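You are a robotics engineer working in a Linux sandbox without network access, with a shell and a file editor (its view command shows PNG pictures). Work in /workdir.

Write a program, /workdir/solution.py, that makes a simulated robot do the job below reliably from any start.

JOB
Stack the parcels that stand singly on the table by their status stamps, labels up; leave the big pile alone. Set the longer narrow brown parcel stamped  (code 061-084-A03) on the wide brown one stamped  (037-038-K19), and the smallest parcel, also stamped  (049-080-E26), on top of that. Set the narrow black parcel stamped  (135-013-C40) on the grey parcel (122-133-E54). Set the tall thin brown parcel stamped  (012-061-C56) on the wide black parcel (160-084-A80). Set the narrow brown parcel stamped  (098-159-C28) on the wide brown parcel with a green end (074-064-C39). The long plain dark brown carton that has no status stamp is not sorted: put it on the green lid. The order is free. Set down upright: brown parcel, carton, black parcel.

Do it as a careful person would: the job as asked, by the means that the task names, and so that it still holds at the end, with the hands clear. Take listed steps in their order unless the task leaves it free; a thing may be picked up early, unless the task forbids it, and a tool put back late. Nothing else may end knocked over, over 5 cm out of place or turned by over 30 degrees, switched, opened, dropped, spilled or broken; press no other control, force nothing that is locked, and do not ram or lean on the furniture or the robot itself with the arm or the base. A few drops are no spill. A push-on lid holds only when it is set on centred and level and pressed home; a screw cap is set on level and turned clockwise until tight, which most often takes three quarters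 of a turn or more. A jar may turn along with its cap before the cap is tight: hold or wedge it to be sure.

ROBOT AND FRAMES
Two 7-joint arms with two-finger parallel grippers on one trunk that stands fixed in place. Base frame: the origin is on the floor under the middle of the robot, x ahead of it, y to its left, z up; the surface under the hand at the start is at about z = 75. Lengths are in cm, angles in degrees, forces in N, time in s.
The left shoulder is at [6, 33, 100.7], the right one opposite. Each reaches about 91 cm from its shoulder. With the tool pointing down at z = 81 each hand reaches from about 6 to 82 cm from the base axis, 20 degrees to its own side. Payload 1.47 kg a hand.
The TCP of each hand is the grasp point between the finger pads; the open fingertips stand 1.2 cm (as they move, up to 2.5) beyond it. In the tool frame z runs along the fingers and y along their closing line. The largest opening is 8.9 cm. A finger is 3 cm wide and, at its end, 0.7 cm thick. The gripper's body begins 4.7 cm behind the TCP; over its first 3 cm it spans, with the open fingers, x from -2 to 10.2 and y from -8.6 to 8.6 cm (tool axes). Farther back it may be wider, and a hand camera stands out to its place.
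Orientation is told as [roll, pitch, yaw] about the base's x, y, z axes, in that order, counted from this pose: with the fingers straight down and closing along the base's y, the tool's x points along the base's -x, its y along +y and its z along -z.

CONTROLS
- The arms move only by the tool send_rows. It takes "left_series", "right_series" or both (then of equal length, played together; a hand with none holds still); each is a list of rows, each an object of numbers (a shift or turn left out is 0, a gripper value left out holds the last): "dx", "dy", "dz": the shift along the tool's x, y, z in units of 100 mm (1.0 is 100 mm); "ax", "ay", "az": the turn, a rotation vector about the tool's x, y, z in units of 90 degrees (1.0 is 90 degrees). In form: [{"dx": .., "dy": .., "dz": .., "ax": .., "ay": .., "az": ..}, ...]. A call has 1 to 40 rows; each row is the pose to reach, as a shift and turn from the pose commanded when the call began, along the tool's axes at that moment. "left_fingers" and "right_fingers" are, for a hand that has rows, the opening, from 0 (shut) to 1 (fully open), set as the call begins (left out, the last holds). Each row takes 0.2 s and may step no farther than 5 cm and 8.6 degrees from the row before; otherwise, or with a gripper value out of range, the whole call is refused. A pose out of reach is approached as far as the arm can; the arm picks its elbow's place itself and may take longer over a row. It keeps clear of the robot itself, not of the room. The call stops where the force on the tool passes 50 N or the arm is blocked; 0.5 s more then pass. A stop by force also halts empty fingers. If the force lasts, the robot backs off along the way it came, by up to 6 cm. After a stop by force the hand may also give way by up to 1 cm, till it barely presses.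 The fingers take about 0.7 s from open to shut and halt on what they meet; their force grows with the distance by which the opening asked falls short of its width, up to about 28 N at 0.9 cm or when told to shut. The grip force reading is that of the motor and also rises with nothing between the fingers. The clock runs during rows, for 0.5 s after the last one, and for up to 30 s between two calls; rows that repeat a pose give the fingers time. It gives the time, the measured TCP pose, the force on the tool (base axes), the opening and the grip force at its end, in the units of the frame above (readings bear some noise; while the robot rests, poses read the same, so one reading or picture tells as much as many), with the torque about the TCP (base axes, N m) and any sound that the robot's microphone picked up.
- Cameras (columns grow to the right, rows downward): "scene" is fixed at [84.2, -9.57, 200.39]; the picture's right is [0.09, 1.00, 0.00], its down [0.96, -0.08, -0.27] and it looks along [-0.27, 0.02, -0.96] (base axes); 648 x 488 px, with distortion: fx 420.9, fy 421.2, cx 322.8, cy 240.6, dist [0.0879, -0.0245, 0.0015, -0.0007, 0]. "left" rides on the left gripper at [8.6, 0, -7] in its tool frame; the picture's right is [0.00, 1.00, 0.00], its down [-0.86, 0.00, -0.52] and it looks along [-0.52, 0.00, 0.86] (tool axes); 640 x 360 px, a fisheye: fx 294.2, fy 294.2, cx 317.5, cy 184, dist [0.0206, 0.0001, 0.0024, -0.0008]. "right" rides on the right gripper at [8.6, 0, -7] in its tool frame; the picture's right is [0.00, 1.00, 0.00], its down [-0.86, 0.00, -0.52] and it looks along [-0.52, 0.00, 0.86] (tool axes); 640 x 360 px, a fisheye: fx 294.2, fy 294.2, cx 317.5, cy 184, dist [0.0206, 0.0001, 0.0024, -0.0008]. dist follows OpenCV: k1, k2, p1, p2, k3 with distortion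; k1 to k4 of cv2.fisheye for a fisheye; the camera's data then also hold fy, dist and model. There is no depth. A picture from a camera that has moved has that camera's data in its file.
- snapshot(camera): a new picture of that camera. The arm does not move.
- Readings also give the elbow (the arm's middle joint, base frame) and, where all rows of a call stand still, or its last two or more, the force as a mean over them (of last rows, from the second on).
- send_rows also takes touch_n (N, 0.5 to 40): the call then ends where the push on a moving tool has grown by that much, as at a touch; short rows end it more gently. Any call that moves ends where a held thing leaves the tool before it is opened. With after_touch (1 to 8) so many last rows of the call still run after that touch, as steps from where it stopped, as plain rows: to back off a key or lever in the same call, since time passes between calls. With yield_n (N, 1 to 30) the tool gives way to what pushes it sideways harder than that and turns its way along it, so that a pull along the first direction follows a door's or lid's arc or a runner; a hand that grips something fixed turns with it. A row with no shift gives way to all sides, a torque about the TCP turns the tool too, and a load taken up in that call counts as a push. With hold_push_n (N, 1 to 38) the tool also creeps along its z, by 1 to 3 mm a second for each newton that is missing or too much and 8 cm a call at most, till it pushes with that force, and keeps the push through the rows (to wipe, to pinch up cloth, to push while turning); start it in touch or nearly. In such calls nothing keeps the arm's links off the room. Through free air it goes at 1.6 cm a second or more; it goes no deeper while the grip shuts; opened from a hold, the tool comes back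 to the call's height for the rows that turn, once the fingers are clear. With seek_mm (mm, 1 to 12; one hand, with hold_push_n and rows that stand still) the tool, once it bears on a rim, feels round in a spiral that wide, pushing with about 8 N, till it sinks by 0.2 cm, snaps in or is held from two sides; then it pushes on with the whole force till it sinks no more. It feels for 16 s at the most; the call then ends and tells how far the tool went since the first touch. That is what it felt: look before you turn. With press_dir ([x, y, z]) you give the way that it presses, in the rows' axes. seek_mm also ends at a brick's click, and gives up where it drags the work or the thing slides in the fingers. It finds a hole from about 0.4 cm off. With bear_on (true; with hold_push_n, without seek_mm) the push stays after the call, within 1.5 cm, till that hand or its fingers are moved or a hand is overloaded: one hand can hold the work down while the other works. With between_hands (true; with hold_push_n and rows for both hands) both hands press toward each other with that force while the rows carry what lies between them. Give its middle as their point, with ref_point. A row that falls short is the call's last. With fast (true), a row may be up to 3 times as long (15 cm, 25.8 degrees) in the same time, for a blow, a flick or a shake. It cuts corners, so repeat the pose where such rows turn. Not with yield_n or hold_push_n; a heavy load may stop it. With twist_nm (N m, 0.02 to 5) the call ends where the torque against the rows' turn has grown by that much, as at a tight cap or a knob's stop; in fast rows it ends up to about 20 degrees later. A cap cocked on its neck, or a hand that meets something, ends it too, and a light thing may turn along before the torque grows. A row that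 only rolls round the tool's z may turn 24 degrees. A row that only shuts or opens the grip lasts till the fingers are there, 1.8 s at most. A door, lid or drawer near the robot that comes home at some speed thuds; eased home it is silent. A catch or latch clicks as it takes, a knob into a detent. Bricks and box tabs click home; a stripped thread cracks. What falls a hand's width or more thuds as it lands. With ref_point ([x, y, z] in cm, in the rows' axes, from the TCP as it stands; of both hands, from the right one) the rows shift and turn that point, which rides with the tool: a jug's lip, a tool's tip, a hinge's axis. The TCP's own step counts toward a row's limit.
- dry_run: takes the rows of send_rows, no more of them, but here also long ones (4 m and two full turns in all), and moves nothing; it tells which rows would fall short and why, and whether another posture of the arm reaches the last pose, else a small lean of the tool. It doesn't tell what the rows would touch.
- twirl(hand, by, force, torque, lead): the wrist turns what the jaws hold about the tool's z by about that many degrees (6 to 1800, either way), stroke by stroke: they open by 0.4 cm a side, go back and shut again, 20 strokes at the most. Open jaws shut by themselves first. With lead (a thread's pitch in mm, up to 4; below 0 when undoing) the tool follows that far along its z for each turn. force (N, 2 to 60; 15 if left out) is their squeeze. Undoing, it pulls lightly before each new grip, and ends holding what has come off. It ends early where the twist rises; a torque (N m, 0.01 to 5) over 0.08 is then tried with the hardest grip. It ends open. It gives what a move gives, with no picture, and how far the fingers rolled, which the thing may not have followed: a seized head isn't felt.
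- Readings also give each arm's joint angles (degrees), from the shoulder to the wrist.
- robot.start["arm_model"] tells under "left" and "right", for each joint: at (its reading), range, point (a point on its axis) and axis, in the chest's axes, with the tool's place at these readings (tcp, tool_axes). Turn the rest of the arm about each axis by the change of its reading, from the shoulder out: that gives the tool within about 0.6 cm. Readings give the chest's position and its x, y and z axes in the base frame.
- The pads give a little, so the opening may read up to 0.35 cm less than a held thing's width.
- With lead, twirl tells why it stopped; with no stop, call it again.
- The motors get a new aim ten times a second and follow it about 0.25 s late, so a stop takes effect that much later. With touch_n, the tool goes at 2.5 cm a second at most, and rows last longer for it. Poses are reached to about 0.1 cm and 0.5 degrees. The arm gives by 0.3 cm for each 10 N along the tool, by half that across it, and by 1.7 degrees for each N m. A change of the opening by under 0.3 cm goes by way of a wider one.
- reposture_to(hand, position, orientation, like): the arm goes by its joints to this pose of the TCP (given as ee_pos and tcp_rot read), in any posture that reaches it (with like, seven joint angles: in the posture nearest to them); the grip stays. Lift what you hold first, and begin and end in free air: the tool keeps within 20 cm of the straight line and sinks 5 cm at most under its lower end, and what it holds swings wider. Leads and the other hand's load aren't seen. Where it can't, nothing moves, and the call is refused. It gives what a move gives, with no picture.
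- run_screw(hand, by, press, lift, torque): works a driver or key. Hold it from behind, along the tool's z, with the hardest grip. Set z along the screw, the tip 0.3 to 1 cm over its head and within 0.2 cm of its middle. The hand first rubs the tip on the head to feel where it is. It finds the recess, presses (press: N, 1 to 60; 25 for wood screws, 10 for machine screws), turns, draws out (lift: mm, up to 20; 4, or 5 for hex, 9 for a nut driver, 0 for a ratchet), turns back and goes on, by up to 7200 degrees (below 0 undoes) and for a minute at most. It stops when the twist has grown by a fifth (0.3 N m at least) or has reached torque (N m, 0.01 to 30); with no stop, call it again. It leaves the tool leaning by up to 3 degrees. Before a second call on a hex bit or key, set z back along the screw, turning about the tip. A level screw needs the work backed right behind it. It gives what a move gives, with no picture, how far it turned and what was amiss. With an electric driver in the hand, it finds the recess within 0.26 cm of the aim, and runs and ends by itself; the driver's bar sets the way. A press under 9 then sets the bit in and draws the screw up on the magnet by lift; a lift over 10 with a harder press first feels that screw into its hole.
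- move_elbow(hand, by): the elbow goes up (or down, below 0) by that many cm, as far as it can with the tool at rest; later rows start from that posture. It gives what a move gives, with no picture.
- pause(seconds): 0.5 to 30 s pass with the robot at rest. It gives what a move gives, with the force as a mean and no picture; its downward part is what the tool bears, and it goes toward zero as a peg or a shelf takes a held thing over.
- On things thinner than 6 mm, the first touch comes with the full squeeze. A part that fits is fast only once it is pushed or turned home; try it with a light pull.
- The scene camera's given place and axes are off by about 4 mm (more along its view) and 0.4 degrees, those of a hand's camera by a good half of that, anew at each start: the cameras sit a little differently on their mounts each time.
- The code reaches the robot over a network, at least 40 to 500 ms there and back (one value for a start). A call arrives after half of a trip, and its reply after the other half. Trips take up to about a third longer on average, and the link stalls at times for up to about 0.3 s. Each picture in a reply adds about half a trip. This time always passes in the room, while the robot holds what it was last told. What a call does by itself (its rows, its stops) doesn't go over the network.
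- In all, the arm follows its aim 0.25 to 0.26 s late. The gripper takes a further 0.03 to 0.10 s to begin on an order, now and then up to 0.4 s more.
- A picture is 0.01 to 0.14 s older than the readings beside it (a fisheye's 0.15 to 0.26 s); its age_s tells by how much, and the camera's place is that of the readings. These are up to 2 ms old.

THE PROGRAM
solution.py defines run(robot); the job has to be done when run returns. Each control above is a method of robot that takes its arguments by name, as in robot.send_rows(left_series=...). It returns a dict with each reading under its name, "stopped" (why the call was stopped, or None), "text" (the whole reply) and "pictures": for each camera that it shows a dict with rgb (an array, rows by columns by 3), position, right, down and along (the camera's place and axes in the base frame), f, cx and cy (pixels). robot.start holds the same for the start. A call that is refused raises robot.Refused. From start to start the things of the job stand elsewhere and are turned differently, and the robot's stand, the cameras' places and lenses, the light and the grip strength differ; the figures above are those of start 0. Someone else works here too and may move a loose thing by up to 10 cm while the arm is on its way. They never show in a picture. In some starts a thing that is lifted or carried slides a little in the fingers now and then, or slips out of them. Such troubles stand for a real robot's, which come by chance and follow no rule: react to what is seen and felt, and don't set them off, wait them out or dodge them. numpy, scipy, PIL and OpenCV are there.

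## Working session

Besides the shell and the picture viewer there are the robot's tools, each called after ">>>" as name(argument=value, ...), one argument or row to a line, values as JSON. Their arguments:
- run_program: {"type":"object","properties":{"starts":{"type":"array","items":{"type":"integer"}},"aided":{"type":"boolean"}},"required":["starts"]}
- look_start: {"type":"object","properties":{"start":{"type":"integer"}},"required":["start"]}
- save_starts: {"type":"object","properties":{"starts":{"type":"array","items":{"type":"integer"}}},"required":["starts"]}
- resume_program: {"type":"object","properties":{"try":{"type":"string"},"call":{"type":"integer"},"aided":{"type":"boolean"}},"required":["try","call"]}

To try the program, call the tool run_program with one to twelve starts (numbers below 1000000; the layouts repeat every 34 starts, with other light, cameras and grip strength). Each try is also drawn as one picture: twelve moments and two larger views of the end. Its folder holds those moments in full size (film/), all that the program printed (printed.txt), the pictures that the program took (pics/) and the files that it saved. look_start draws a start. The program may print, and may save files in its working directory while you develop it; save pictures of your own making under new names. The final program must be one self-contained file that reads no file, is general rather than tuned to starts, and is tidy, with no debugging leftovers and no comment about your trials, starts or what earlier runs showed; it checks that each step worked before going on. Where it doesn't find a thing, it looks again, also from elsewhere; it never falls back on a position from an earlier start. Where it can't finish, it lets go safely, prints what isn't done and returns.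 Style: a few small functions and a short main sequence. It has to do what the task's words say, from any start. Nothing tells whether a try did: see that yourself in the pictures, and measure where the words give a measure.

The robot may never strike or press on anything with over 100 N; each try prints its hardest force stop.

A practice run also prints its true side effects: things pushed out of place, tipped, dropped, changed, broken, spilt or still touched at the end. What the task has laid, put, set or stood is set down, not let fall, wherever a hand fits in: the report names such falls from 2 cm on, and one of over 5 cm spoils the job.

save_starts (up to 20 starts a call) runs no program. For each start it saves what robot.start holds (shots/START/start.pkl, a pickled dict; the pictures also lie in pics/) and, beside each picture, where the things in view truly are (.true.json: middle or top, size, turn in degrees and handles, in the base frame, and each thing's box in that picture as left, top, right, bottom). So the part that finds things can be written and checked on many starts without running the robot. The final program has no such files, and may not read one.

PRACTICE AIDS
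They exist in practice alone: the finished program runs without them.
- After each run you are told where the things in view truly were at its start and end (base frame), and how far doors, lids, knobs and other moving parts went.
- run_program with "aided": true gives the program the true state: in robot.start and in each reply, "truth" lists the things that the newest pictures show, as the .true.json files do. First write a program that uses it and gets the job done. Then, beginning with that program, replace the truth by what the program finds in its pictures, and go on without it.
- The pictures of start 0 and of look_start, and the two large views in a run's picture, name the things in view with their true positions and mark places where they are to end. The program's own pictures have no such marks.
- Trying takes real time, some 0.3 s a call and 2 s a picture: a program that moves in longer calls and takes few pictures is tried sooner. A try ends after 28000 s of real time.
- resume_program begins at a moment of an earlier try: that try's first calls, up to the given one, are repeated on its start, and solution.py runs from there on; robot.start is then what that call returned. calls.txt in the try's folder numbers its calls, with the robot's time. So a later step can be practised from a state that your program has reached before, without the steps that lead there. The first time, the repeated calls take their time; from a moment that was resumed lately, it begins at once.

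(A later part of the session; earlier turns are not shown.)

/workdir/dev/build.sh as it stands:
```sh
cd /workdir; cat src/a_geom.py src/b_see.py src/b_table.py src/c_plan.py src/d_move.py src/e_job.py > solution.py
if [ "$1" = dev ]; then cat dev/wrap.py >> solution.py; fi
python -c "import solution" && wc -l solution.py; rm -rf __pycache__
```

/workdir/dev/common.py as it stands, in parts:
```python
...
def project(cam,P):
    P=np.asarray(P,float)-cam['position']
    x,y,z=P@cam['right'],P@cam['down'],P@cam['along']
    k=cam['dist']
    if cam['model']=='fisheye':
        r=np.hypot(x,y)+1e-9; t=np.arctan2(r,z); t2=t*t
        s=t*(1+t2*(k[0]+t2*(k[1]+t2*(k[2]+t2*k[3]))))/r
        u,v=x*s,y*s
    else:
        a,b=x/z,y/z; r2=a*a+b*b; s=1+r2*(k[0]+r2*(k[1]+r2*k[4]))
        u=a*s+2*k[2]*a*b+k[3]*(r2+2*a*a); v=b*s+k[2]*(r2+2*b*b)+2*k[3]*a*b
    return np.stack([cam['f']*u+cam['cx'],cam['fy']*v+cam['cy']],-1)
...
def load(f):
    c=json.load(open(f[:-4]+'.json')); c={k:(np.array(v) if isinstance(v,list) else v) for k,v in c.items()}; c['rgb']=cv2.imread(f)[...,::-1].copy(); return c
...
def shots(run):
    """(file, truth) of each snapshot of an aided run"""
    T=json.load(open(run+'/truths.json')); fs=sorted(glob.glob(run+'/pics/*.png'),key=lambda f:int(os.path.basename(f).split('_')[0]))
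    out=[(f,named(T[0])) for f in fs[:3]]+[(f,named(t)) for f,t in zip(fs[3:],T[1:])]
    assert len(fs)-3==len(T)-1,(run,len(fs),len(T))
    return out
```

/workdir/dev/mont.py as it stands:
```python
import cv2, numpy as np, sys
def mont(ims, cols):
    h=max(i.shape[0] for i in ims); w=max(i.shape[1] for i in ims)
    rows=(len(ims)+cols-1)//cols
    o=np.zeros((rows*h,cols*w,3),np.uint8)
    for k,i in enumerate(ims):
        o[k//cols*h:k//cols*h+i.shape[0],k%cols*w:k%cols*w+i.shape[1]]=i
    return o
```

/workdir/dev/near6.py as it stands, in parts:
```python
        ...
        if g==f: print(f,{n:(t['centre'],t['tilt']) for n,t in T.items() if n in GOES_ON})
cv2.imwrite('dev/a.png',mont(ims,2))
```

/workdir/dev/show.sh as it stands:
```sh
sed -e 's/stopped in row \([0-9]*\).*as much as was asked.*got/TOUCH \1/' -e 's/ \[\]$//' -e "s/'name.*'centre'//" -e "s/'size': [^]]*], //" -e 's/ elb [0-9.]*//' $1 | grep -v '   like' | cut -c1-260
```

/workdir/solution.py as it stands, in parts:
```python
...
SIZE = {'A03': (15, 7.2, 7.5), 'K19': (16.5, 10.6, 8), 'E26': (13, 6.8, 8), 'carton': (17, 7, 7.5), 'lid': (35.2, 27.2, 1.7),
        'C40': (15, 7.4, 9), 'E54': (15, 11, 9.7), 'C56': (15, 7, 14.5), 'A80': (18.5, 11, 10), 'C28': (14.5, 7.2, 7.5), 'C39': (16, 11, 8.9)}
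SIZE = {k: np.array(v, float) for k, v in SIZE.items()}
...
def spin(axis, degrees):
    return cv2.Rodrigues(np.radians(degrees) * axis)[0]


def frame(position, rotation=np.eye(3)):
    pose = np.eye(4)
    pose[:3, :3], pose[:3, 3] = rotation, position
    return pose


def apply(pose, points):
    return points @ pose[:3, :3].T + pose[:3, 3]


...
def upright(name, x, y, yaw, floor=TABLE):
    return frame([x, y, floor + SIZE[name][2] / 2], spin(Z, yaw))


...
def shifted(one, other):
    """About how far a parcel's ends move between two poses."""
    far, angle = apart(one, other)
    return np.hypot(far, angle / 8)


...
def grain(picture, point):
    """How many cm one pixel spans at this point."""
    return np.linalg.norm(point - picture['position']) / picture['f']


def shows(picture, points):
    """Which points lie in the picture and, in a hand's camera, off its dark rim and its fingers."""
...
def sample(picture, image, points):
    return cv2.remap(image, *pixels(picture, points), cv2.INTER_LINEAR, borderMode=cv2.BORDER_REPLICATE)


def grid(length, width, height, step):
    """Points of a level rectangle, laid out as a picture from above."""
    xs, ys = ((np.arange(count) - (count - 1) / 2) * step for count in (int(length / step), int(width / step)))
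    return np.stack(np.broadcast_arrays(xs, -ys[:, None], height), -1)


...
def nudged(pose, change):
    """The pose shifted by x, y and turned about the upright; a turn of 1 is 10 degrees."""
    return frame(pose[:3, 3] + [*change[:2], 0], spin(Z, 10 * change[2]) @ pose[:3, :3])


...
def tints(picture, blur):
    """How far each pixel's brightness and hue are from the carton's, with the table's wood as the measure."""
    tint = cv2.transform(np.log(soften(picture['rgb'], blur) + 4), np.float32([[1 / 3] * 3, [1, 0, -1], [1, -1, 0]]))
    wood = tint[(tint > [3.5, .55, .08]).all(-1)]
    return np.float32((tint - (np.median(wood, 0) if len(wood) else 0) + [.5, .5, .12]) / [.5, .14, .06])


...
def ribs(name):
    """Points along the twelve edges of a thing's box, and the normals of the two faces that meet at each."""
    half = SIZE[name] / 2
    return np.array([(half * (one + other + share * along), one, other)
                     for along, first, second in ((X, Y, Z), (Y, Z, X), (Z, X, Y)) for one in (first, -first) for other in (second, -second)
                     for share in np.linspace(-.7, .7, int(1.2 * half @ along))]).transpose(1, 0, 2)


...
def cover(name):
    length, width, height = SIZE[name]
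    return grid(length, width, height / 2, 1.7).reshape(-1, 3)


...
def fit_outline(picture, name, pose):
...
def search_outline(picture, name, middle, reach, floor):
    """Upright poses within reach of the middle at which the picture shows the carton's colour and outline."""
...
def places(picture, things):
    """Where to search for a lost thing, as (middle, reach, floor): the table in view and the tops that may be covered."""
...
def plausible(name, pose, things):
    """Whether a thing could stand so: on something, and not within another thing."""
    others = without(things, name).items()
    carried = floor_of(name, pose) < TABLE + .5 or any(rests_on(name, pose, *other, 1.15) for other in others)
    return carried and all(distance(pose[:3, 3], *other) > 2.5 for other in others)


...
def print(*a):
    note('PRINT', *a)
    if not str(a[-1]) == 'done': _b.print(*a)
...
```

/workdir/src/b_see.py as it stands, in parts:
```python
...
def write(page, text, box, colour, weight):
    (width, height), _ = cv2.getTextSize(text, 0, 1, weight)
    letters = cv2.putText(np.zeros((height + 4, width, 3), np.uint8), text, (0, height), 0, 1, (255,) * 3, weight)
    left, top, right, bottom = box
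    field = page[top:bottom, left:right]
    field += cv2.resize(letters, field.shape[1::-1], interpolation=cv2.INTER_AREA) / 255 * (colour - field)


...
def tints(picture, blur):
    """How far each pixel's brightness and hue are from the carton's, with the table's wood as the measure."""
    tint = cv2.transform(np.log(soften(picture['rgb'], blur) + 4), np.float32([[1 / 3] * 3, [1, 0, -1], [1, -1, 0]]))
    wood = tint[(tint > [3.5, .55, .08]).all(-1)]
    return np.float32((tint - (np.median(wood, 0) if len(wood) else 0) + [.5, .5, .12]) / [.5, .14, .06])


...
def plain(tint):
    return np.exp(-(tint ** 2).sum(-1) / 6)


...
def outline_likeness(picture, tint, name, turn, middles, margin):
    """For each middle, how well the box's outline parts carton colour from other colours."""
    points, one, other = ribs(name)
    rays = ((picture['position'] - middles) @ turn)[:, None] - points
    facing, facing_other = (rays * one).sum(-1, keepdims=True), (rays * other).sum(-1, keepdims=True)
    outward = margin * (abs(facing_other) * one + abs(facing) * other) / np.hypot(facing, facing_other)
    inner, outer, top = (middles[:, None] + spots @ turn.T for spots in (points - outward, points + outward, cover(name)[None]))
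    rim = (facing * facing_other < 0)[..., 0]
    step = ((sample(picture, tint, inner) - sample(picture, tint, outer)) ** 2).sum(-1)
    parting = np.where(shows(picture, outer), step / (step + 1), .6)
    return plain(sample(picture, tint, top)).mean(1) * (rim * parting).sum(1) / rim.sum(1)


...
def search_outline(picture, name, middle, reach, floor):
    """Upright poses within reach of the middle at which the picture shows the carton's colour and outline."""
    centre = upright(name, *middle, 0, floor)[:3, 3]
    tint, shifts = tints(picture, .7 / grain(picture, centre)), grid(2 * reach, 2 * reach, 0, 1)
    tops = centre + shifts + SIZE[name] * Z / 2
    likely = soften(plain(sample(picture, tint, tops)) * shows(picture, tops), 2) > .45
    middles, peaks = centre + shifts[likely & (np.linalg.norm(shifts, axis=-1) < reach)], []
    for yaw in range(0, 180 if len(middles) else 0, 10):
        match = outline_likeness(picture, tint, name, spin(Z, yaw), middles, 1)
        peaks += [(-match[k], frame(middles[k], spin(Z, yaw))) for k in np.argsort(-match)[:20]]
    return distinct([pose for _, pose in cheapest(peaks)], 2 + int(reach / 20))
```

```bash
cd /workdir && cat > dev/cart2.py <<'E'
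import sys; sys.path.insert(0,'dev'); sys.path.insert(0,'.')
from common import *
import solution as S
part=int(sys.argv[1]); out=[]
runs=[r for r in sorted(glob.glob('runs/01[0-2]*'))][part::2]
for run in runs:
    try: sh=shots(run)
    except Exception as e: print('skip',run); continue
    calls=open(run+'/log.txt').read().split('\n')
    looks=[(i,l) for i,l in enumerate(calls) if l.startswith('  look')]
    lastxy=None
    for (f,t),(i,l) in zip(sh[3:],looks):
        parked=calls[i-1].startswith('swing') or calls[i-1].startswith('  look')
        if not parked or 'carton' not in t: continue
        p=load(f); xy=np.array(t['carton']['centre'])
        if 'scene' in f:
            if lastxy is not None and np.linalg.norm(xy-lastxy)<1 : continue
            lastxy=xy
        things={n:S.frame(v['centre'],S.spin(S.Z,v['yaw']+90*(n=='lid'))) for n,v in t.items()}
        q=things.pop('carton'); tr=fa=0; fp=None
        for l,pose in [(l,pose) for area in S.places(p,things) for c in S.search_outline(p,'carton',*area) for l,pose in [S.fit_outline(p,'carton',c)]]:
            e=min(S.shifted(pose@e,q) for e in S.ENDS)
            if e<2.8: tr=max(tr,l)
            elif S.plausible('carton',pose,things) and l>fa: fa,fp=l,np.round([*pose[:3,3],e])
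        print(f[5:],'true %.2f false %.2f'%(tr,fa),fp,np.round(q[:3,3]),flush=True)
E
export OMP_NUM_THREADS=1; (python dev/cart2.py 0 > dev/c0.txt &  python dev/cart2.py 1 > dev/c1.txt; wait); cat dev/c0.txt dev/c1.txt | wc -l; cat dev/c0.txt dev/c1.txt | sort -k3 -n | head -30; echo; cat dev/c0.txt dev/c1.txt | sort -k5 -n -r | head -12
```

```text
128
012_start103/pics/146_right.png true 0.00 false 0.33 [ 36. -70.  79.  62.] [ 93. -46.  80.]
012_start103/pics/152_left.png true 0.00 false 0.34 [55. 44. 79. 98.] [ 93. -46.  80.]
012_start103/pics/154_left.png true 0.00 false 0.21 [92. 46. 79. 92.] [ 93. -46.  80.]
012_start103/pics/168_right.png true 0.00 false 0.32 [ 36. -70.  79.  62.] [ 93. -46.  80.]
012_start103/pics/173_left.png true 0.00 false 0.36 [56. 44. 79. 98.] [ 93. -46.  80.]
012_start103/pics/176_left.png true 0.00 false 0.27 [71. 43. 79. 92.] [ 93. -46.  80.]
012_start103/pics/190_right.png true 0.00 false 0.33 [ 36. -70.  79.  62.] [ 93. -46.  80.]
012_start103/pics/195_left.png true 0.00 false 0.34 [55. 44. 79. 98.] [ 93. -46.  80.]
012_start103/pics/197_left.png true 0.00 false 0.27 [71. 43. 79. 92.] [ 93. -46.  80.]
012_start103/pics/211_right.png true 0.00 false 0.32 [ 36. -69.  79.  62.] [ 93. -46.  80.]
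012_start103/pics/216_left.png true 0.00 false 0.35 [55. 44. 79. 98.] [ 93. -46.  80.]
012_start103/pics/218_left.png true 0.00 false 0.23 [71. 47. 79. 96.] [ 93. -46.  80.]
012_start103/pics/232_right.png true 0.00 false 0.33 [ 36. -70.  79.  62.] [ 93. -46.  80.]
012_start103/pics/237_left.png true 0.00 false 0.36 [56. 44. 79. 98.] [ 93. -46.  80.]
012_start103/pics/239_left.png true 0.00 false 0.21 [91. 46. 79. 92.] [ 93. -46.  80.]
012_start103/pics/263_right.png true 0.00 false 0.34 [ 36. -69.  79.  62.] [ 93. -46.  80.]
012_start103/pics/268_left.png true 0.00 false 0.34 [56. 45. 79. 98.] [ 93. -46.  80.]
012_start103/pics/270_left.png true 0.00 false 0.26 [71. 43. 79. 92.] [ 93. -46.  80.]
012_start79/pics/176_right.png true 0.00 false 0.19 [ 93. -58.  79.  45.] [ 48. -50.  79.]
012_start79/pics/179_left.png true 0.00 false 0.38 [ 55.  50.  79. 100.] [ 48. -50.  79.]
012_start79/pics/181_left.png true 0.00 false 0.36 [ 71.  49.  79. 101.] [ 48. -50.  79.]
012_start79/pics/206_right.png true 0.00 false 0.20 [ 93. -59.  79.  46.] [ 48. -50.  79.]
012_start79/pics/209_left.png true 0.00 false 0.38 [ 55.  50.  79. 100.] [ 48. -50.  79.]
012_start79/pics/211_left.png true 0.00 false 0.36 [ 70.  49.  79. 101.] [ 48. -50.  79.]
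012_start79/pics/236_right.png true 0.00 false 0.20 [ 93. -59.  79.  46.] [ 48. -50.  79.]
012_start79/pics/239_left.png true 0.00 false 0.38 [ 55.  50.  79. 100.] [ 48. -50.  79.]
012_start79/pics/241_left.png true 0.00 false 0.37 [ 71.  49.  79. 101.] [ 48. -50.  79.]
012_start79/pics/265_right.png true 0.00 false 0.00 None [ 48. -50.  79.]
012_start79/pics/267_right.png true 0.00 false 0.00 None [ 48. -50.  79.]
012_start79/pics/270_left.png true 0.00 false 0.37 [ 55.  50.  79. 100.] [ 48. -50.  79.]

012_start82/pics/007_scene.png true 0.75 false 0.52 [ 39. -61.  79.  26.] [ 28. -38.  79.]
012_start103/pics/066_scene.png true 0.68 false 0.51 [ 56.  44.  79. 103.] [ 29. -55.  79.]
012_start103/pics/004_scene.png true 0.71 false 0.51 [56. 44. 79. 94.] [ 35. -48.  79.]
011_start53/pics/105_scene.png true 0.83 false 0.51 [ 55.  69.  79. 101.] [ 91. -25.  80.]
011_start53/pics/005_scene.png true 0.68 false 0.51 [ 55.  69.  79. 105.] [ 27. -32.  79.]
012_start81/pics/167_scene.png true 0.90 false 0.50 [ 98. -67.  79.  36.] [ 90. -33.  80.]
012_start81/pics/004_scene.png true 0.71 false 0.50 [ 98. -67.  79.  71.] [ 33. -40.  79.]
012_start81/pics/147_scene.png true 0.76 false 0.49 [ 98. -67.  79.  65.] [ 61. -15.  79.]
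011_start78/pics/004_scene.png true 0.83 false 0.49 [ 23. -28.  79.  18.] [ 42. -26.  79.]
011_start76/pics/097_scene.png true 0.90 false 0.49 [61. 50. 79. 97.] [ 86. -44.  80.]
011_start72/pics/005_scene.png true 0.69 false 0.49 [ 55.  50.  79. 108.] [ 31. -55.  79.]
010_start49/pics/104_scene.png true 0.89 false 0.49 [ 84. -19.  80.   4.] [ 88. -20.  80.]
```

```bash
cd /workdir && cat dev/c0.txt dev/c1.txt | grep scene | sort -k3 -n | head -16; echo; cat dev/c0.txt dev/c1.txt | grep -v 'true 0.00' | grep -v scene | sort -k3 -n | head; echo; grep -h 'look [lr]' runs/01*/log.txt | grep -o 'carton:[0-9]*' | cut -d: -f2 | sort -n | uniq -c | tr '\n' ' '
```

```text
012_start79/pics/171_scene.png true 0.56 false 0.40 [ 49. -51.  79.   3.] [ 48. -50.  79.]
012_start85/pics/064_scene.png true 0.58 false 0.44 [ 97. -59.  79.  67.] [ 33. -42.  79.]
010_start46/pics/004_scene.png true 0.61 false 0.36 [100. -63.  79.  70.] [ 33. -40.  79.]
010_start49/pics/005_scene.png true 0.61 false 0.44 [ 59.  55.  79. 101.] [ 46. -45.  79.]
012_start79/pics/004_scene.png true 0.61 false 0.00 None [ 43. -52.  79.]
010_start50/pics/005_scene.png true 0.62 false 0.39 [ 94. -58.  79.  65.] [ 34. -34.  79.]
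012_start87/pics/004_scene.png true 0.62 false 0.48 [ 25. -37.  79.   6.] [ 27. -32.  79.]
011_start77/pics/004_scene.png true 0.63 false 0.34 [56. 38. 79. 97.] [ 36. -56.  79.]
012_start80/pics/005_scene.png true 0.64 false 0.35 [105. -55.  79.  73.] [ 33. -40.  79.]
011_start71/pics/004_scene.png true 0.65 false 0.48 [ 95. -78.  79.  74.] [ 31. -41.  79.]
010_start52/pics/004_scene.png true 0.67 false 0.32 [ 97. -59.  79.  62.] [ 37. -46.  79.]
011_start69/pics/004_scene.png true 0.67 false 0.46 [ 98. -75.  79.  69.] [ 35. -48.  79.]
012_start85/pics/004_scene.png true 0.67 false 0.43 [ 97. -59.  79.  72.] [ 28. -40.  79.]
011_start53/pics/005_scene.png true 0.68 false 0.51 [ 55.  69.  79. 105.] [ 27. -32.  79.]
012_start103/pics/066_scene.png true 0.68 false 0.51 [ 56.  44.  79. 103.] [ 29. -55.  79.]
011_start72/pics/005_scene.png true 0.69 false 0.49 [ 55.  50.  79. 108.] [ 31. -55.  79.]

012_start85/pics/067_right.png true 0.55 false 0.34 [ 36. -47.  79.   6.] [ 33. -42.  79.]
012_start85/pics/100_right.png true 0.55 false 0.35 [ 36. -47.  79.   6.] [ 33. -42.  79.]
012_start85/pics/133_right.png true 0.55 false 0.35 [ 36. -47.  79.   6.] [ 33. -42.  79.]
012_start85/pics/164_right.png true 0.55 false 0.34 [ 36. -47.  79.   6.] [ 33. -42.  79.]
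012_start79/pics/174_right.png true 0.56 false 0.37 [ 36. -64.  79.  19.] [ 48. -50.  79.]
012_start79/pics/204_right.png true 0.56 false 0.37 [ 36. -64.  79.  19.] [ 48. -50.  79.]
012_start79/pics/234_right.png true 0.56 false 0.39 [ 36. -64.  79.  19.] [ 48. -50.  79.]
012_start79/pics/008_right.png true 0.64 false 0.00 None [ 43. -52.  79.]
010_start49/pics/010_right.png true 0.71 false 0.00 None [ 46. -45.  79.]
012_start103/pics/170_right.png true 0.82 false 0.00 None [ 93. -46.  80.]

     33        1 56       1 57       1 61       1 63       2 64       2 65       3 67       1 68       3 69       1 70       4 71       4 72       4 73       5 74       8 75       7 76      10 77       6 78       5 79       2 80       3 81       4 82       3 83       2 84       1 85       1 87 
```

```bash
cd /workdir && cat > dev/cart3.py <<'E'
import sys; sys.path.insert(0,'dev'); sys.path.insert(0,'.')
from common import *
import solution as S
part=int(sys.argv[1]); out=[]
runs=[r for r in sorted(glob.glob('runs/009*')+glob.glob('runs/01[0-2]*'))][part::2]
for run in runs:
    try: sh=shots(run)
    except Exception as e: print('skip',run); continue
    calls=open(run+'/log.txt').read().split('\n')
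    looks=[(i,l) for i,l in enumerate(calls) if l.startswith('  look')]
    lastxy=None; nh=0; known={}
    for (f,t),(i,l) in zip(sh[3:],looks):
        known.update(t); t=dict(known)
        parked=calls[i-1].startswith('swing') or calls[i-1].startswith('  look')
        if not parked or 'carton' not in t: continue
        p=load(f); xy=np.array(t['carton']['centre'])
        if 'scene' in f:
            if lastxy is not None and np.linalg.norm(xy-lastxy)<1 : continue
            lastxy=xy
        else:
            nh+=1
            if nh>4: continue
        things={n:S.frame(v['centre'],S.spin(S.Z,v['yaw']+90*(n=='lid'))) for n,v in t.items()}
        q=things.pop('carton')
        for l,pose in [(l,pose) for area in S.places(p,things) for c in S.search_outline(p,'carton',*area) for l,pose in [S.fit_outline(p,'carton',c)]]:
            e=min(S.shifted(pose@e,q) for e in S.ENDS)
            if l>.3 and S.plausible('carton',pose,things): out.append((f,l,pose,e,things))
pickle.dump(out,open('dev/cart%d.pkl'%part,'wb'))
E
export OMP_NUM_THREADS=1; (python dev/cart3.py 0 &  python dev/cart3.py 1; wait)
cat > dev/cart4.py <<'E'
import sys; sys.path.insert(0,'dev'); sys.path.insert(0,'.')
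from common import *
import solution as S
D=pickle.load(open('dev/cart0.pkl','rb'))+pickle.load(open('dev/cart1.pkl','rb'))
R=[]
for f,l,pose,e,things in D:
    if 2.5<e<9 or pose[2,3]>79.5: continue
    p=load(f); tint=S.tints(p,1)
    pts=S.grid(27,17,-3.75,1).reshape(-1,3); pts=pts[(abs(pts[:,:2])>[10,5]).any(1)]
    tt=S.sample(p,tint,S.apply(pose,pts)[None])[0]
    wood=(((tt-[1,3.57,2])**2).sum(-1)<2).mean()
    R.append((e<2.5,l,wood,f[5:],np.round(pose[:2,3])))
T=[r for r in R if r[0]]; F=[r for r in R if not r[0]]
print(len(T),len(F))
for r in sorted(T,key=lambda r:r[2])[:8]: print('T %.2f %.2f'%r[1:3],*r[3:])
for r in sorted([r for r in F if r[1]>.36],key=lambda r:-r[2])[:14]: print('F %.2f %.2f'%r[1:3],*r[3:])
E
python dev/cart4.py
```

```text
144 113
T 0.54 0.08 010_start50/pics/005_scene.png [ 31. -35.]
T 0.64 0.08 012_start80/pics/005_scene.png [ 34. -41.]
T 0.64 0.09 012_start80/pics/005_scene.png [ 34. -41.]
T 0.61 0.10 009_start46/pics/004_scene.png [ 33. -39.]
T 0.61 0.10 009_start46/pics/004_scene.png [ 33. -39.]
T 0.61 0.10 010_start46/pics/004_scene.png [ 33. -39.]
T 0.61 0.10 010_start46/pics/004_scene.png [ 33. -39.]
T 0.68 0.10 011_start53/pics/005_scene.png [ 27. -32.]
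F 0.38 0.63 012_start85/pics/073_left.png [55. 60.]
F 0.38 0.63 012_start85/pics/073_left.png [55. 60.]
F 0.38 0.63 012_start85/pics/073_left.png [55. 60.]
F 0.38 0.62 012_start79/pics/179_left.png [55. 50.]
F 0.38 0.62 012_start79/pics/179_left.png [55. 50.]
F 0.37 0.60 010_start51/pics/004_scene.png [55. 59.]
F 0.40 0.54 012_start83/pics/004_scene.png [55. 58.]
F 0.48 0.53 011_start76/pics/004_scene.png [61. 50.]
F 0.49 0.53 011_start76/pics/097_scene.png [61. 50.]
F 0.48 0.51 012_start72/pics/005_scene.png [55. 50.]
F 0.49 0.51 011_start72/pics/005_scene.png [55. 50.]
F 0.48 0.51 011_start72/pics/110_scene.png [55. 50.]
F 0.51 0.51 012_start103/pics/004_scene.png [56. 44.]
F 0.48 0.51 012_start72/pics/109_scene.png [55. 50.]
```

```bash
cd /workdir && cat > dev/cart5.py <<'E'
import sys; sys.path.insert(0,'dev'); sys.path.insert(0,'.')
from common import *
from mont import mont
import solution as S
D=pickle.load(open('dev/cart0.pkl','rb'))+pickle.load(open('dev/cart1.pkl','rb'))
def pick(L,n):
    out=[];seen=set()
    for d in L:
        k=(d[0].split('/')[1][4:],tuple(np.round(d[2][:2,3]/6)))
        if k not in seen and 'scene' in d[0]: seen.add(k); out.append(d)
    return out[:n]
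best={}
for d in D:
    if d[3]<2.5 and d[1]>best.get(d[0],(0,0))[1]: best[d[0]]=d
T=pick(sorted(best.values(),key=lambda d:d[1]),10); F=pick(sorted([d for d in D if d[3]>9],key=lambda d:-d[1]),10)
ims=[]
for f,l,pose,e,things in T+F:
    p=load(f); u,v=project(p,pose[:3,3]).astype(int); im=cv2.copyMakeBorder(cv2.imread(f),60,60,60,60,0)
    im=np.clip(cv2.resize(im[v+60-42:v+60+42,u+60-42:u+60+42],None,fx=3,fy=3,interpolation=cv2.INTER_CUBIC)*1.5,0,255).astype(np.uint8)
    pts,one,other=S.ribs('carton'); rays=(p['position']-pose[:3,3])@pose[:3,:3]-pts
    rim=(rays*one).sum(-1)*(rays*other).sum(-1)<0
    for q in project(p,S.apply(pose,pts[rim])): cv2.circle(im,tuple(((q-[u-42,v-42]+.5)*3).astype(int).tolist()),1,(0,0,255),-1)
    cv2.putText(im,'%.2f %s'%(l,f.split('/')[1][4:]),(3,14),0,.5,(0,255,255),1); ims.append(im)
cv2.imwrite('dev/a.png',mont(ims,5))
E
python dev/cart5.py
```

```text
(no output)
```

View /workdir/dev/a.png

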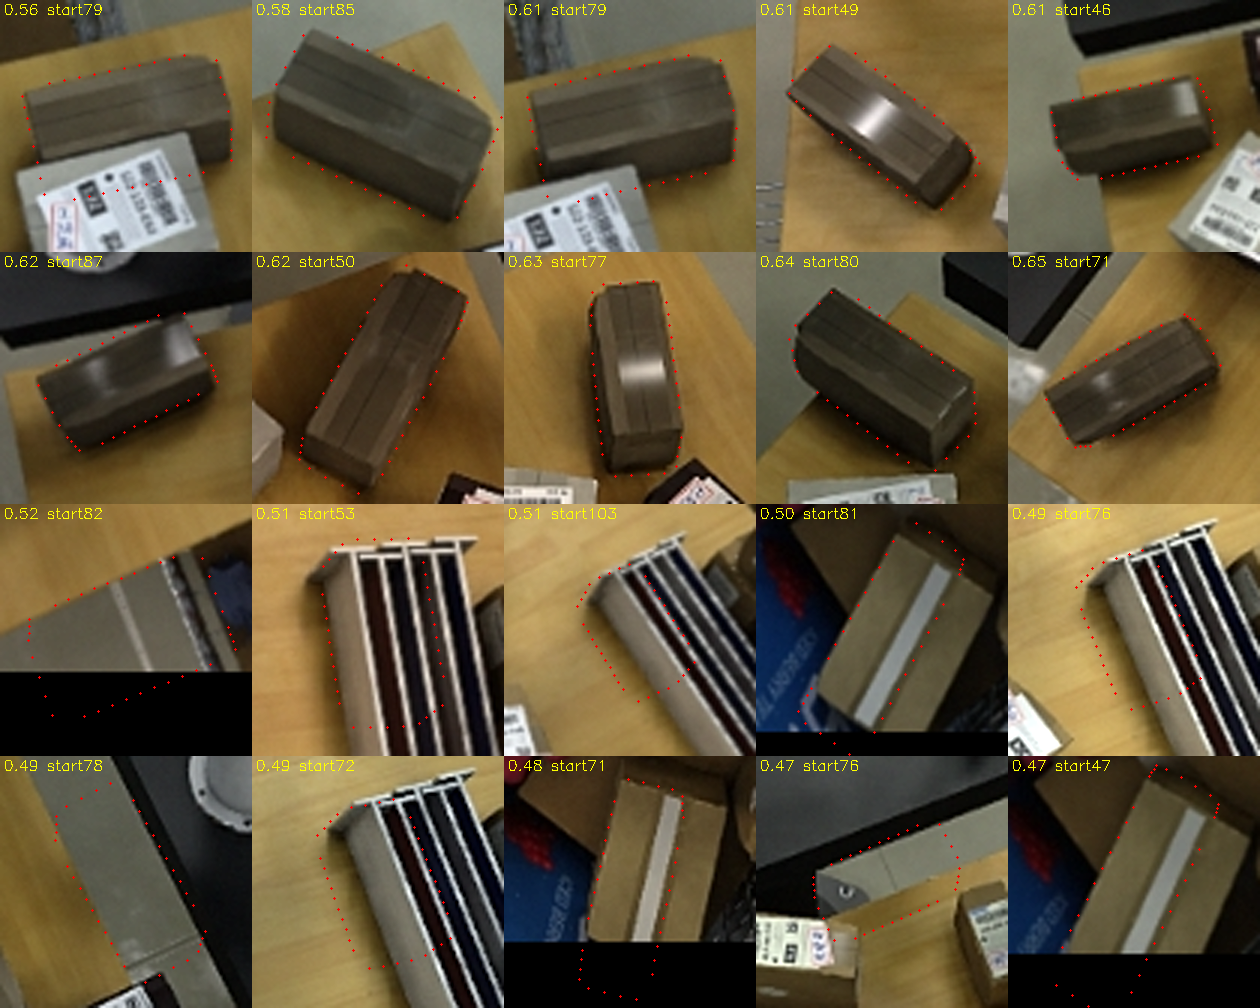

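```bash
cd /workdir && cat > dev/cart6.py <<'E'
import sys; sys.path.insert(0,'dev'); sys.path.insert(0,'.')
from common import *
import solution as S, itertools
D=pickle.load(open('dev/cart0.pkl','rb'))+pickle.load(open('dev/cart1.pkl','rb'))
best={}
for d in D:
    if d[3]<2.5 and d[1]>best.get(d[0],(0,0))[1]: best[d[0]]=d
T=list(best.values()); F=[d for d in D if d[3]>9 and d[1]>.33]
def hidden(p,points,things):
    out=np.zeros(len(points),bool)
    for n,q in things.items():
        o=(p['position']-q[:3,3])@q[:3,:3]; d=(points-p['position'])@q[:3,:3]; h=S.SIZE[n]/2
        a,b=(-h-o)/d,(h-o)/d; t0,t1=np.minimum(a,b).max(-1),np.maximum(a,b).min(-1)
        out|=(t0<t1)&(t0<.99)
    return out
def feats(d,mm):
    f,l,pose,e,things=d; p=load(f); span=S.grain(p,pose[:3,3]); m=max(mm,1.5*span); tint=S.tints(p,.7*m/span)
    pts,one,other=S.ribs('carton'); rays=(p['position']-pose[:3,3])@pose[:3,:3]-pts
    fa,fb=(rays*one).sum(-1,keepdims=True),(rays*other).sum(-1,keepdims=True); rim=(fa*fb<0)[:,0]
    ow=m*(abs(fb)*one+abs(fa)*other)/np.hypot(fa,fb)
    g=lambda P:S.sample(p,tint,S.apply(pose,P)[None])[0]
    return dict(inner=g((pts-ow)[rim]),outer=g((pts+ow)[rim]),top=g(S.cover('carton')),shown=S.shows(p,S.apply(pose,(pts+ow)[rim])),hid=hidden(p,S.apply(pose,pts[rim]),things),f=f,l=l)
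pickle.dump({mm:([feats(d,mm) for d in T],[feats(d,mm) for d in F]) for mm in (.25,.8)},open('dev/cartf.pkl','wb'))
E
python dev/cart6.py; cat > dev/cart7.py <<'E'
import pickle,numpy as np,itertools
A=pickle.load(open('dev/cartf.pkl','rb'))
T,F=A[.25]
for k in ('top','inner'):
    M=np.array([np.median(t[k],0) for t in T]); print(k,np.round(M.mean(0),2),np.round(M.std(0),2),np.round(M.min(0),2),np.round(M.max(0),2))
out=[]
for mm,soft,w,inn,occ,unseen in itertools.product(A,(1,.5,.25),(6,4,3),(0,1),(0,1),(.6,.3)):
    def sc(t):
        pl=lambda x:np.exp(-(x**2).sum(-1)/w)
        s=((t['inner']-t['outer'])**2).sum(-1); pa=s/(s+soft)
        if inn: pa=pa*np.exp(-((t['inner']-[-.4,.5,.4])**2).sum(-1)/6)
        pa=np.where(t['shown']&~(t['hid']&bool(occ)),pa,unseen)
        return pl(t['top']).mean()*pa.mean()
    a=np.sort([sc(t) for t in A[mm][0]]); b=np.sort([sc(t) for t in A[mm][1]])[::-1]
    out.append((a[:4].mean()/b[:4].mean(),mm,soft,w,inn,occ,unseen,np.round(a[:4],2),np.round(b[:4],2)))
out.sort(key=lambda o:-o[0])
for o in out[:14]+[o for o in out if o[1:7]==(.25,1,6,0,0,.6)]: print('%.2f'%o[0],*o[1:])
E
python dev/cart7.py
```

```text
top [0.03 0.2  0.16] [0.41 0.21 0.21] [-0.94 -0.31 -0.36] [0.53 0.72 0.85]
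inner [-0.19  0.85  0.04] [0.55 1.1  1.51] [-1.55 -1.04 -2.78] [0.59 2.73 1.97]
1.17 0.8 1 6 0 1 0.6 [0.61 0.63 0.64 0.64] [0.54 0.54 0.54 0.54]
1.15 0.25 1 4 0 1 0.6 [0.52 0.54 0.54 0.54] [0.47 0.47 0.47 0.45]
1.15 0.25 1 4 0 0 0.6 [0.52 0.54 0.54 0.54] [0.47 0.47 0.47 0.45]
1.14 0.25 1 6 0 1 0.6 [0.55 0.58 0.61 0.61] [0.52 0.52 0.51 0.51]
1.13 0.8 1 4 0 1 0.6 [0.52 0.58 0.58 0.58] [0.5  0.5  0.5  0.49]
1.12 0.25 1 3 0 0 0.6 [0.48 0.48 0.48 0.49] [0.43 0.43 0.43 0.42]
1.12 0.25 1 3 0 1 0.6 [0.48 0.48 0.48 0.49] [0.43 0.43 0.43 0.42]
1.12 0.25 1 4 0 1 0.3 [0.46 0.54 0.54 0.54] [0.47 0.47 0.47 0.45]
1.12 0.25 1 4 0 0 0.3 [0.46 0.54 0.54 0.54] [0.47 0.47 0.47 0.45]
1.11 0.8 1 6 0 1 0.3 [0.56 0.59 0.61 0.63] [0.54 0.54 0.54 0.53]
1.11 0.25 1 6 0 1 0.3 [0.49 0.58 0.6  0.61] [0.52 0.51 0.51 0.51]
1.11 0.25 0.5 6 0 1 0.6 [0.61 0.67 0.67 0.67] [0.6  0.6  0.6  0.57]
1.10 0.8 1 3 1 0 0.3 [0.23 0.29 0.29 0.3 ] [0.25 0.25 0.25 0.25]
1.10 0.8 1 3 1 1 0.3 [0.23 0.29 0.29 0.3 ] [0.25 0.25 0.25 0.25]
1.08 0.25 1 6 0 0 0.6 [0.55 0.55 0.56 0.58] [0.52 0.52 0.51 0.51]
```

```bash
cd /workdir && cat > dev/cart7.py <<'E'
import pickle,numpy as np,itertools
A=pickle.load(open('dev/cartf.pkl','rb'))
out=[]
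for mm,soft,wh,wb,occ,unseen,pw in itertools.product(A,(2,1,.5),(.5,1,2,6),(3,6,12),(0,1),(.6,.4),(1,2)):
    def sc(t):
        pl=lambda x:np.exp(-((x-[0,.2,.16])**2/[wb,wh,wh]).sum(-1))
        s=((t['inner']-t['outer'])**2).sum(-1); pa=s/(s+soft)
        pa=np.where(t['shown']&~(t['hid']&bool(occ)),pa,unseen)
        return (pl(t['top']).mean()*pa.mean()**pw)**(2/(1+pw))
    a=sorted((sc(t),t['f'][5:-4]) for t in A[mm][0]); b=sorted((sc(t),t['f'][5:-4]) for t in A[mm][1])[::-1]
    out.append((np.mean([x for x,_ in a[:4]])/np.mean([x for x,_ in b[:4]]),mm,soft,wh,wb,occ,unseen,pw,np.round([x for x,_ in a[:4]],2),np.round([x for x,_ in b[:4]],2),a[:4],b[:8]))
out.sort(key=lambda o:-o[0])
for o in out[:8]+[o for o in out if not o[5]][:5]: print('%.2f'%o[0],*o[1:-2])
print([n for _,n in out[0][-2]],[n for _,n in out[0][-1]])
E
python dev/cart7.py
```

```text
1.39 0.25 1 1 6 1 0.6 2 [0.44 0.46 0.48 0.48] [0.34 0.34 0.33 0.33]
1.38 0.25 1 1 3 1 0.6 2 [0.42 0.44 0.45 0.45] [0.32 0.32 0.32 0.32]
1.37 0.25 1 1 3 0 0.6 2 [0.42 0.44 0.44 0.44] [0.32 0.32 0.32 0.32]
1.37 0.25 1 1 12 1 0.6 2 [0.44 0.47 0.48 0.49] [0.35 0.35 0.34 0.34]
1.36 0.8 2 1 6 1 0.6 2 [0.37 0.4  0.43 0.44] [0.31 0.3  0.3  0.3 ]
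1.36 0.8 2 1 12 1 0.6 2 [0.38 0.4  0.44 0.44] [0.31 0.31 0.3  0.3 ]
1.36 0.25 1 1 6 1 0.4 2 [0.39 0.46 0.48 0.48] [0.34 0.34 0.33 0.33]
1.35 0.25 1 1 3 1 0.4 2 [0.38 0.44 0.45 0.45] [0.32 0.32 0.32 0.32]
1.37 0.25 1 1 3 0 0.6 2 [0.42 0.44 0.44 0.44] [0.32 0.32 0.32 0.32]
1.34 0.25 2 0.5 6 0 0.6 2 [0.27 0.31 0.31 0.31] [0.22 0.22 0.22 0.22]
1.34 0.25 2 0.5 12 0 0.6 2 [0.28 0.31 0.31 0.32] [0.23 0.23 0.23 0.23]
1.34 0.25 1 1 3 0 0.4 2 [0.38 0.44 0.44 0.44] [0.32 0.32 0.32 0.32]
1.33 0.25 1 1 6 0 0.6 2 [0.44 0.44 0.45 0.46] [0.34 0.34 0.33 0.33]
['012_start85/pics/067_right', '010_start50/pics/005_scene', '010_start49/pics/005_scene', '012_start85/pics/064_scene'] ['012_start103/pics/066_scene', '011_start76/pics/097_scene', '012_start103/pics/004_scene', '012_start103/pics/004_scene', '011_start72/pics/005_scene', '012_start72/pics/005_scene', '011_start72/pics/110_scene', '011_start76/pics/004_scene']
```

```bash
cd /workdir && bash dev/show.sh runs/012_start79/log.txt | cut -c1-200 | grep -B12 -A3 'put back'; bash dev/show.sh runs/012_start72/log.txt | cut -c1-200 | grep -A9 -m3 'PLAN A03' | grep -E 'PLAN|fingers|DRY'
```

```text
  look right 0.1s E26:87/0.2
follow t212 r [47.05, 10.12, 86.54] err 0.12 0.1 F [0.3, 0.2, 0.1] gap 8.88 q [62, 22, -6, 118, -83, 39, 124] 
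  look right 0.1s E26:85/0.2
follow t216 r [47.14, 10.06, 80.79] err 0.07 0.2 F [1.0, -0.6, 0.1] gap 8.88 q [64, 29, -8, 116, -89, 37, 134] 
fingers t218 r [47.1, 10.08, 80.85] err 0.00 0.0 F [0.0, -0.7, 3.1] gap 6.8 q [63, 29, -8, 116, -89, 36, 133] 
  look scene 1.1s A03:95/0.1 A80:96/0.2 C28:93/0.2 C39:89/0.2 C40:92/0.1 C56:92/0.2 E54:92/0.3 carton:61/0.5 lid:97/0.3
follow t223 r [47.34, 10.02, 96.54] err 0.15 0.2 F [-0.7, 0.6, -1.1] gap 6.8 q [61, 11, -5, 117, -71, 42, 107] 
follow t228 r [69.74, -15.44, 100.29] err 0.28 0.5 F [-0.7, -0.2, -2.1] gap 6.8 q [-16, 30, 32, 83, -170, -23, 148] 
  look scene 0.1s A03:95/0.1
follow t231 r [77.18, -10.38, 102.11] err 11.58 0.2 F [-0.6, -0.7, -2.1] gap 6.8 q [11, 59, 1, 26, -160, -48, 153] 
follow t236 r [47.15, 9.82, 96.4] err 0.29 0.3 F [-0.4, -0.6, -1.1] gap 6.8 q [8, 17, 54, 117, -83, 54, 111] 
follow t254 r [47.17, 10.04, 81.8] err 3.45 0.3 F [0.3, 0.3, -0.8] gap 6.8 q [18, 36, 44, 117, -103, 60, 130] TOUCH 16
PRINT E26: it had to be put back
fingers t256 r [47.12, 9.95, 81.8] err 0.00 0.0 F [-0.7, 0.5, -0.1] gap 8.85 q [18, 36, 44, 117, -103, 59, 130] 
follow t260 r [47.18, 9.94, 111.93] err 0.09 0.4 F [1.2, -0.2, 0.8] gap 8.85 q [6, 3, 54, 106, -58, 55, 86] 
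swing t262 r [17.4, -57.46, 115.75] err 0.05 0.2 F [0.1, -0.5, -1.0] gap 8.85 q [-66, -37, 1, 118, 1, 99, -1] 
PLAN A03 K19 right cost 5.9 lean 24 [1.5 0.  2.4] from [ 49.4 -18.   78.8] to [78.3 -3.9 86.8]
fingers t53 r [50.8, -17.49, 81.21] err 0.00 0.0 F [0.0, -0.4, 3.8] gap 7.21 q [-15, 36, 37, 101, -13, 73, -153] 
DRY right hand would fall short: row 15 (row 15: the arm is stretched; short by 1.7 cm and 234.0 degrees; another posture of the arm reaches the last pose)
PLAN A03 K19 right cost 4.7 lean 33 [0.  0.  2.4] from [ 49.2 -17.5  78.8] to [78.3 -3.9 86.8]
fingers t86 r [48.99, -17.19, 81.23] err 0.00 0.0 F [-0.1, -0.1, -0.1] gap 7.24 q [-25, 48, 53, 95, -22, 85, -145] 
DRY right hand would fall short: row 15 (row 15: the arm is stretched; short by 1.4 cm and 244.0 degrees; another posture of the arm reaches the last pose)
PLAN A03 K19 right cost 4.2 lean 33 [0.  0.  2.4] from [ 49.1 -17.1  78.8] to [78.3 -3.9 86.8]
fingers t116 r [49.29, -17.28, 81.13] err 0.00 0.0 F [-1.3, -0.5, 1.2] gap 7.23 q [28, 8, -14, 141, -100, 6, 113] 
```

```bash
cd /workdir && python - <<'E'
import re
p='src/b_see.py'; s=open(p).read()
s=s.replace("+ [.5, .5, .12]) / [.5, .14, .06])","+ [.5, .47, .11]) / [.5, .14, .06])")
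s=s.replace("return np.exp(-(tint ** 2).sum(-1) / 6)","return np.exp(-(tint ** 2 / [6, 1.5, 1.5]).sum(-1))")
s=s.replace("return plain(sample(picture, tint, top)).mean(1) * (rim","return np.sqrt(plain(sample(picture, tint, top)).mean(1)) * (rim")
s=s.replace("shows(picture, tops), 2) > .45","shows(picture, tops), 2) > .3")
open(p,'w').write(s)
E
bash dev/build.sh dev
export OMP_NUM_THREADS=1; (python dev/cart2.py 0 > dev/c0.txt &  python dev/cart2.py 1 > dev/c1.txt; wait);  cat dev/c0.txt dev/c1.txt | grep scene | sort -k3 -n | head -8; echo; cat dev/c0.txt dev/c1.txt | grep -v 'true 0.00' | grep -v scene | sort -k3 -n | head -9; echo; cat dev/c0.txt dev/c1.txt | sort -k5 -n -r | head -12
```

```text
907 solution.py
012_start79/pics/171_scene.png true 0.56 false 0.43 [ 49. -51.  79.   3.] [ 48. -50.  79.]
012_start85/pics/064_scene.png true 0.59 false 0.41 [ 97. -58.  79.  67.] [ 33. -42.  79.]
010_start49/pics/005_scene.png true 0.62 false 0.52 [ 49. -41.  79.   6.] [ 46. -45.  79.]
012_start79/pics/004_scene.png true 0.62 false 0.00 None [ 43. -52.  79.]
010_start46/pics/004_scene.png true 0.63 false 0.42 [ 33. -34.  79.   6.] [ 33. -40.  79.]
010_start50/pics/005_scene.png true 0.63 false 0.42 [ 95. -61.  79.  67.] [ 34. -34.  79.]
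011_start77/pics/004_scene.png true 0.63 false 0.30 [100. -81.  79.  69.] [ 36. -56.  79.]
012_start87/pics/004_scene.png true 0.63 false 0.49 [ 27. -37.  79.   5.] [ 27. -32.  79.]

012_start79/pics/265_right.png true 0.40 false 0.29 [ 49. -52.  79.   5.] [ 48. -50.  79.]
012_start79/pics/174_right.png true 0.55 false 0.00 None [ 48. -50.  79.]
012_start79/pics/204_right.png true 0.55 false 0.00 None [ 48. -50.  79.]
012_start85/pics/067_right.png true 0.55 false 0.32 [ 36. -47.  79.   6.] [ 33. -42.  79.]
012_start85/pics/133_right.png true 0.55 false 0.28 [ 39. -45.  79.  10.] [ 33. -42.  79.]
012_start79/pics/234_right.png true 0.56 false 0.00 None [ 48. -50.  79.]
012_start85/pics/100_right.png true 0.56 false 0.28 [ 28. -36.  79.   8.] [ 33. -42.  79.]
012_start85/pics/164_right.png true 0.56 false 0.33 [ 36. -47.  79.   6.] [ 33. -42.  79.]
012_start79/pics/008_right.png true 0.66 false 0.00 None [ 43. -52.  79.]

012_start72/pics/109_scene.png true 0.87 false 0.59 [ 83. -43.  80.   4.] [ 80. -44.  80.]
011_start72/pics/110_scene.png true 0.87 false 0.59 [ 83. -43.  80.   4.] [ 80. -44.  80.]
011_start78/pics/004_scene.png true 0.85 false 0.58 [ 42. -23.  79.   3.] [ 42. -26.  79.]
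012_start82/pics/118_scene.png true 0.83 false 0.56 [ 83. -33.  80.   5.] [ 88. -31.  80.]
010_start49/pics/005_scene.png true 0.62 false 0.52 [ 49. -41.  79.   6.] [ 46. -45.  79.]
011_start53/pics/005_scene.png true 0.72 false 0.50 [ 27. -35.  79.   3.] [ 27. -32.  79.]
012_start87/pics/004_scene.png true 0.63 false 0.49 [ 27. -37.  79.   5.] [ 27. -32.  79.]
011_start76/pics/004_scene.png true 0.71 false 0.48 [ 40. -43.  79.   5.] [ 37. -47.  79.]
012_start87/pics/099_scene.png true 0.85 false 0.47 [ 97. -67.  79.  44.] [ 90. -25.  80.]
012_start81/pics/147_scene.png true 0.78 false 0.47 [ 98. -67.  79.  65.] [ 61. -15.  79.]
012_start81/pics/004_scene.png true 0.76 false 0.47 [ 98. -67.  79.  71.] [ 33. -40.  79.]
012_start72/pics/005_scene.png true 0.68 false 0.46 [ 55.  50.  79. 108.] [ 31. -55.  79.]
```

```bash
cd /workdir && cat > dev/cart8.py <<'E'
# hand-camera checks of the carton: right prior, and a prior that is off as after a move
import sys; sys.path.insert(0,'dev'); sys.path.insert(0,'.')
from common import *
import solution as S
rng=np.random.default_rng(0); part=int(sys.argv[1])
for run in sorted(glob.glob('runs/009*')+glob.glob('runs/01[0-2]*'))[part::2]:
    sh=shots(run); calls=open(run+'/log.txt').read().split('\n'); looks=[(i,l) for i,l in enumerate(calls) if l.startswith('  look')]
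    for (f,t),(i,l) in zip(sh[3:],looks):
        if 'scene' in f or 'carton' not in l or 'carton' not in t or not calls[i-1].startswith('follow'): continue
        p=load(f); q=S.upright('carton',*t['carton']['centre'][:2],t['carton']['yaw'],t['carton']['centre'][2]-3.75)
        tr,pose=S.fit_outline(p,'carton',S.nudged(q,rng.normal(0,[.5,.5,.2]))); e=S.shifted(pose,q); fa=0
        for k in range(8):
            a=rng.uniform(0,6.28); last=S.nudged(q,[*(rng.uniform(3.5,9)*np.array([np.cos(a),np.sin(a)])),0])
            l2,p2=S.fit_outline(p,'carton',last)
            if S.shifted(p2,q)>2 and S.shifted(p2,last)<2: fa=max(fa,l2)
        print(f[5:],'true %.2f err %.1f false %.2f'%(tr,e,fa),flush=True)
E
export OMP_NUM_THREADS=1; (python dev/cart8.py 0 > dev/c2.txt &  python dev/cart8.py 1 > dev/c3.txt; wait); cat dev/c2.txt dev/c3.txt | wc -l;  cat dev/c2.txt dev/c3.txt | sort -k3 -n | head -8; echo;  cat dev/c2.txt dev/c3.txt | sort -k5 -n -r | head -5; echo; cat dev/c2.txt dev/c3.txt | sort -k7 -n -r | head -6
```

```text
92
012_start85/pics/060_right.png true 0.00 err 0.2 false 0.00
011_start68/pics/060_right.png true 0.50 err 0.1 false 0.39
011_start68/pics/058_right.png true 0.52 err 0.2 false 0.27
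012_start81/pics/122_right.png true 0.52 err 2.1 false 0.00
012_start81/pics/131_right.png true 0.58 err 0.9 false 0.00
012_start82/pics/082_right.png true 0.59 err 0.5 false 0.00
010_start50/pics/058_right.png true 0.60 err 0.3 false 0.45
010_start48/pics/060_right.png true 0.62 err 0.5 false 0.21

012_start81/pics/122_right.png true 0.52 err 2.1 false 0.00
010_start48/pics/058_right.png true 0.70 err 1.5 false 0.04
012_start81/pics/129_right.png true 0.66 err 1.2 false 0.14
012_start81/pics/131_right.png true 0.58 err 0.9 false 0.00
011_start73/pics/138_right.png true 0.66 err 0.8 false 0.00

010_start50/pics/079_right.png true 0.74 err 0.3 false 0.70
012_start103/pics/070_right.png true 0.75 err 0.2 false 0.65
010_start49/pics/088_right.png true 0.79 err 0.3 false 0.65
012_start81/pics/152_right.png true 0.71 err 0.5 false 0.59
010_start48/pics/080_right.png true 0.85 err 0.2 false 0.56
011_start75/pics/058_right.png true 0.82 err 0.3 false 0.53
```

```bash
cd /workdir && cat > dev/cart9.py <<'E'
import sys; sys.path.insert(0,'dev'); sys.path.insert(0,'.')
from common import *
from mont import mont
import solution as S
ims=[]
for k in sys.argv[1:]:
    run,name=k.split('/'); f,t=[x for x in shots('runs/'+run) if name in x[0]][0]
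    p=load(f); q=S.upright('carton',*t['carton']['centre'][:2],t['carton']['yaw'],t['carton']['centre'][2]-3.75)
    l,pose=S.fit_outline(p,'carton',S.nudged(q,[.5,.3,.1])); im=np.clip(cv2.imread(f)*1.3,0,255).astype(np.uint8)
    for ps,col in ((q,(0,255,0)),(pose,(0,0,255))):
        pts,one,other=S.ribs('carton'); rays=(p['position']-ps[:3,3])@ps[:3,:3]-pts
        rim=(rays*one).sum(-1)*(rays*other).sum(-1)<0
        for x in project(p,S.apply(ps,pts[rim])): cv2.circle(im,tuple(x.astype(int).tolist()),2,col,-1)
    top=S.sample(p,S.tints(p,1),S.apply(q,S.cover('carton'))[None])[0]
    cv2.putText(im,'%.2f %s %s'%(l,k,np.round(np.median(top,0),1).astype(str).tolist()),(3,14),0,.5,(0,255,255),1); ims.append(im)
cv2.imwrite('dev/a.png',mont(ims,2))
E
python dev/cart9.py 011_start68/060 012_start81/122 012_start81/131 010_start48/058; grep -A12 'PLAN carton' runs/012_start81/log.txt | grep -E 'PLAN|look r|PRINT' | cut -c1-150
```

```text
PLAN carton None right cost 6.6 lean -22 [0. 0. 1.] from [ 31.9 -40.2  78.8] to [ 60.  -15.   78.8]
  look right 0.5s carton:70/0.5
  look right 0.5s carton:56(MOVED 2.9)/2.6!ERR
PRINT carton: it is not where it was
PLAN carton None right cost 6.6 lean -11 [-1.5  0.   0.4] from [ 32.9 -40.2  78.8] to [ 60.  -15.   78.8]
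  look right 0.6s carton:67/1.2
  look right 0.5s carton:63/1.1
PLAN carton lid right cost 2.0 lean 33 [1.5 0.  1.5] from [ 60.8 -14.6  78.8] to [ 88.9 -33.1  80.4]
  look right 0.3s carton:75/0.5
  look right 0.5s carton:71/0.5
```

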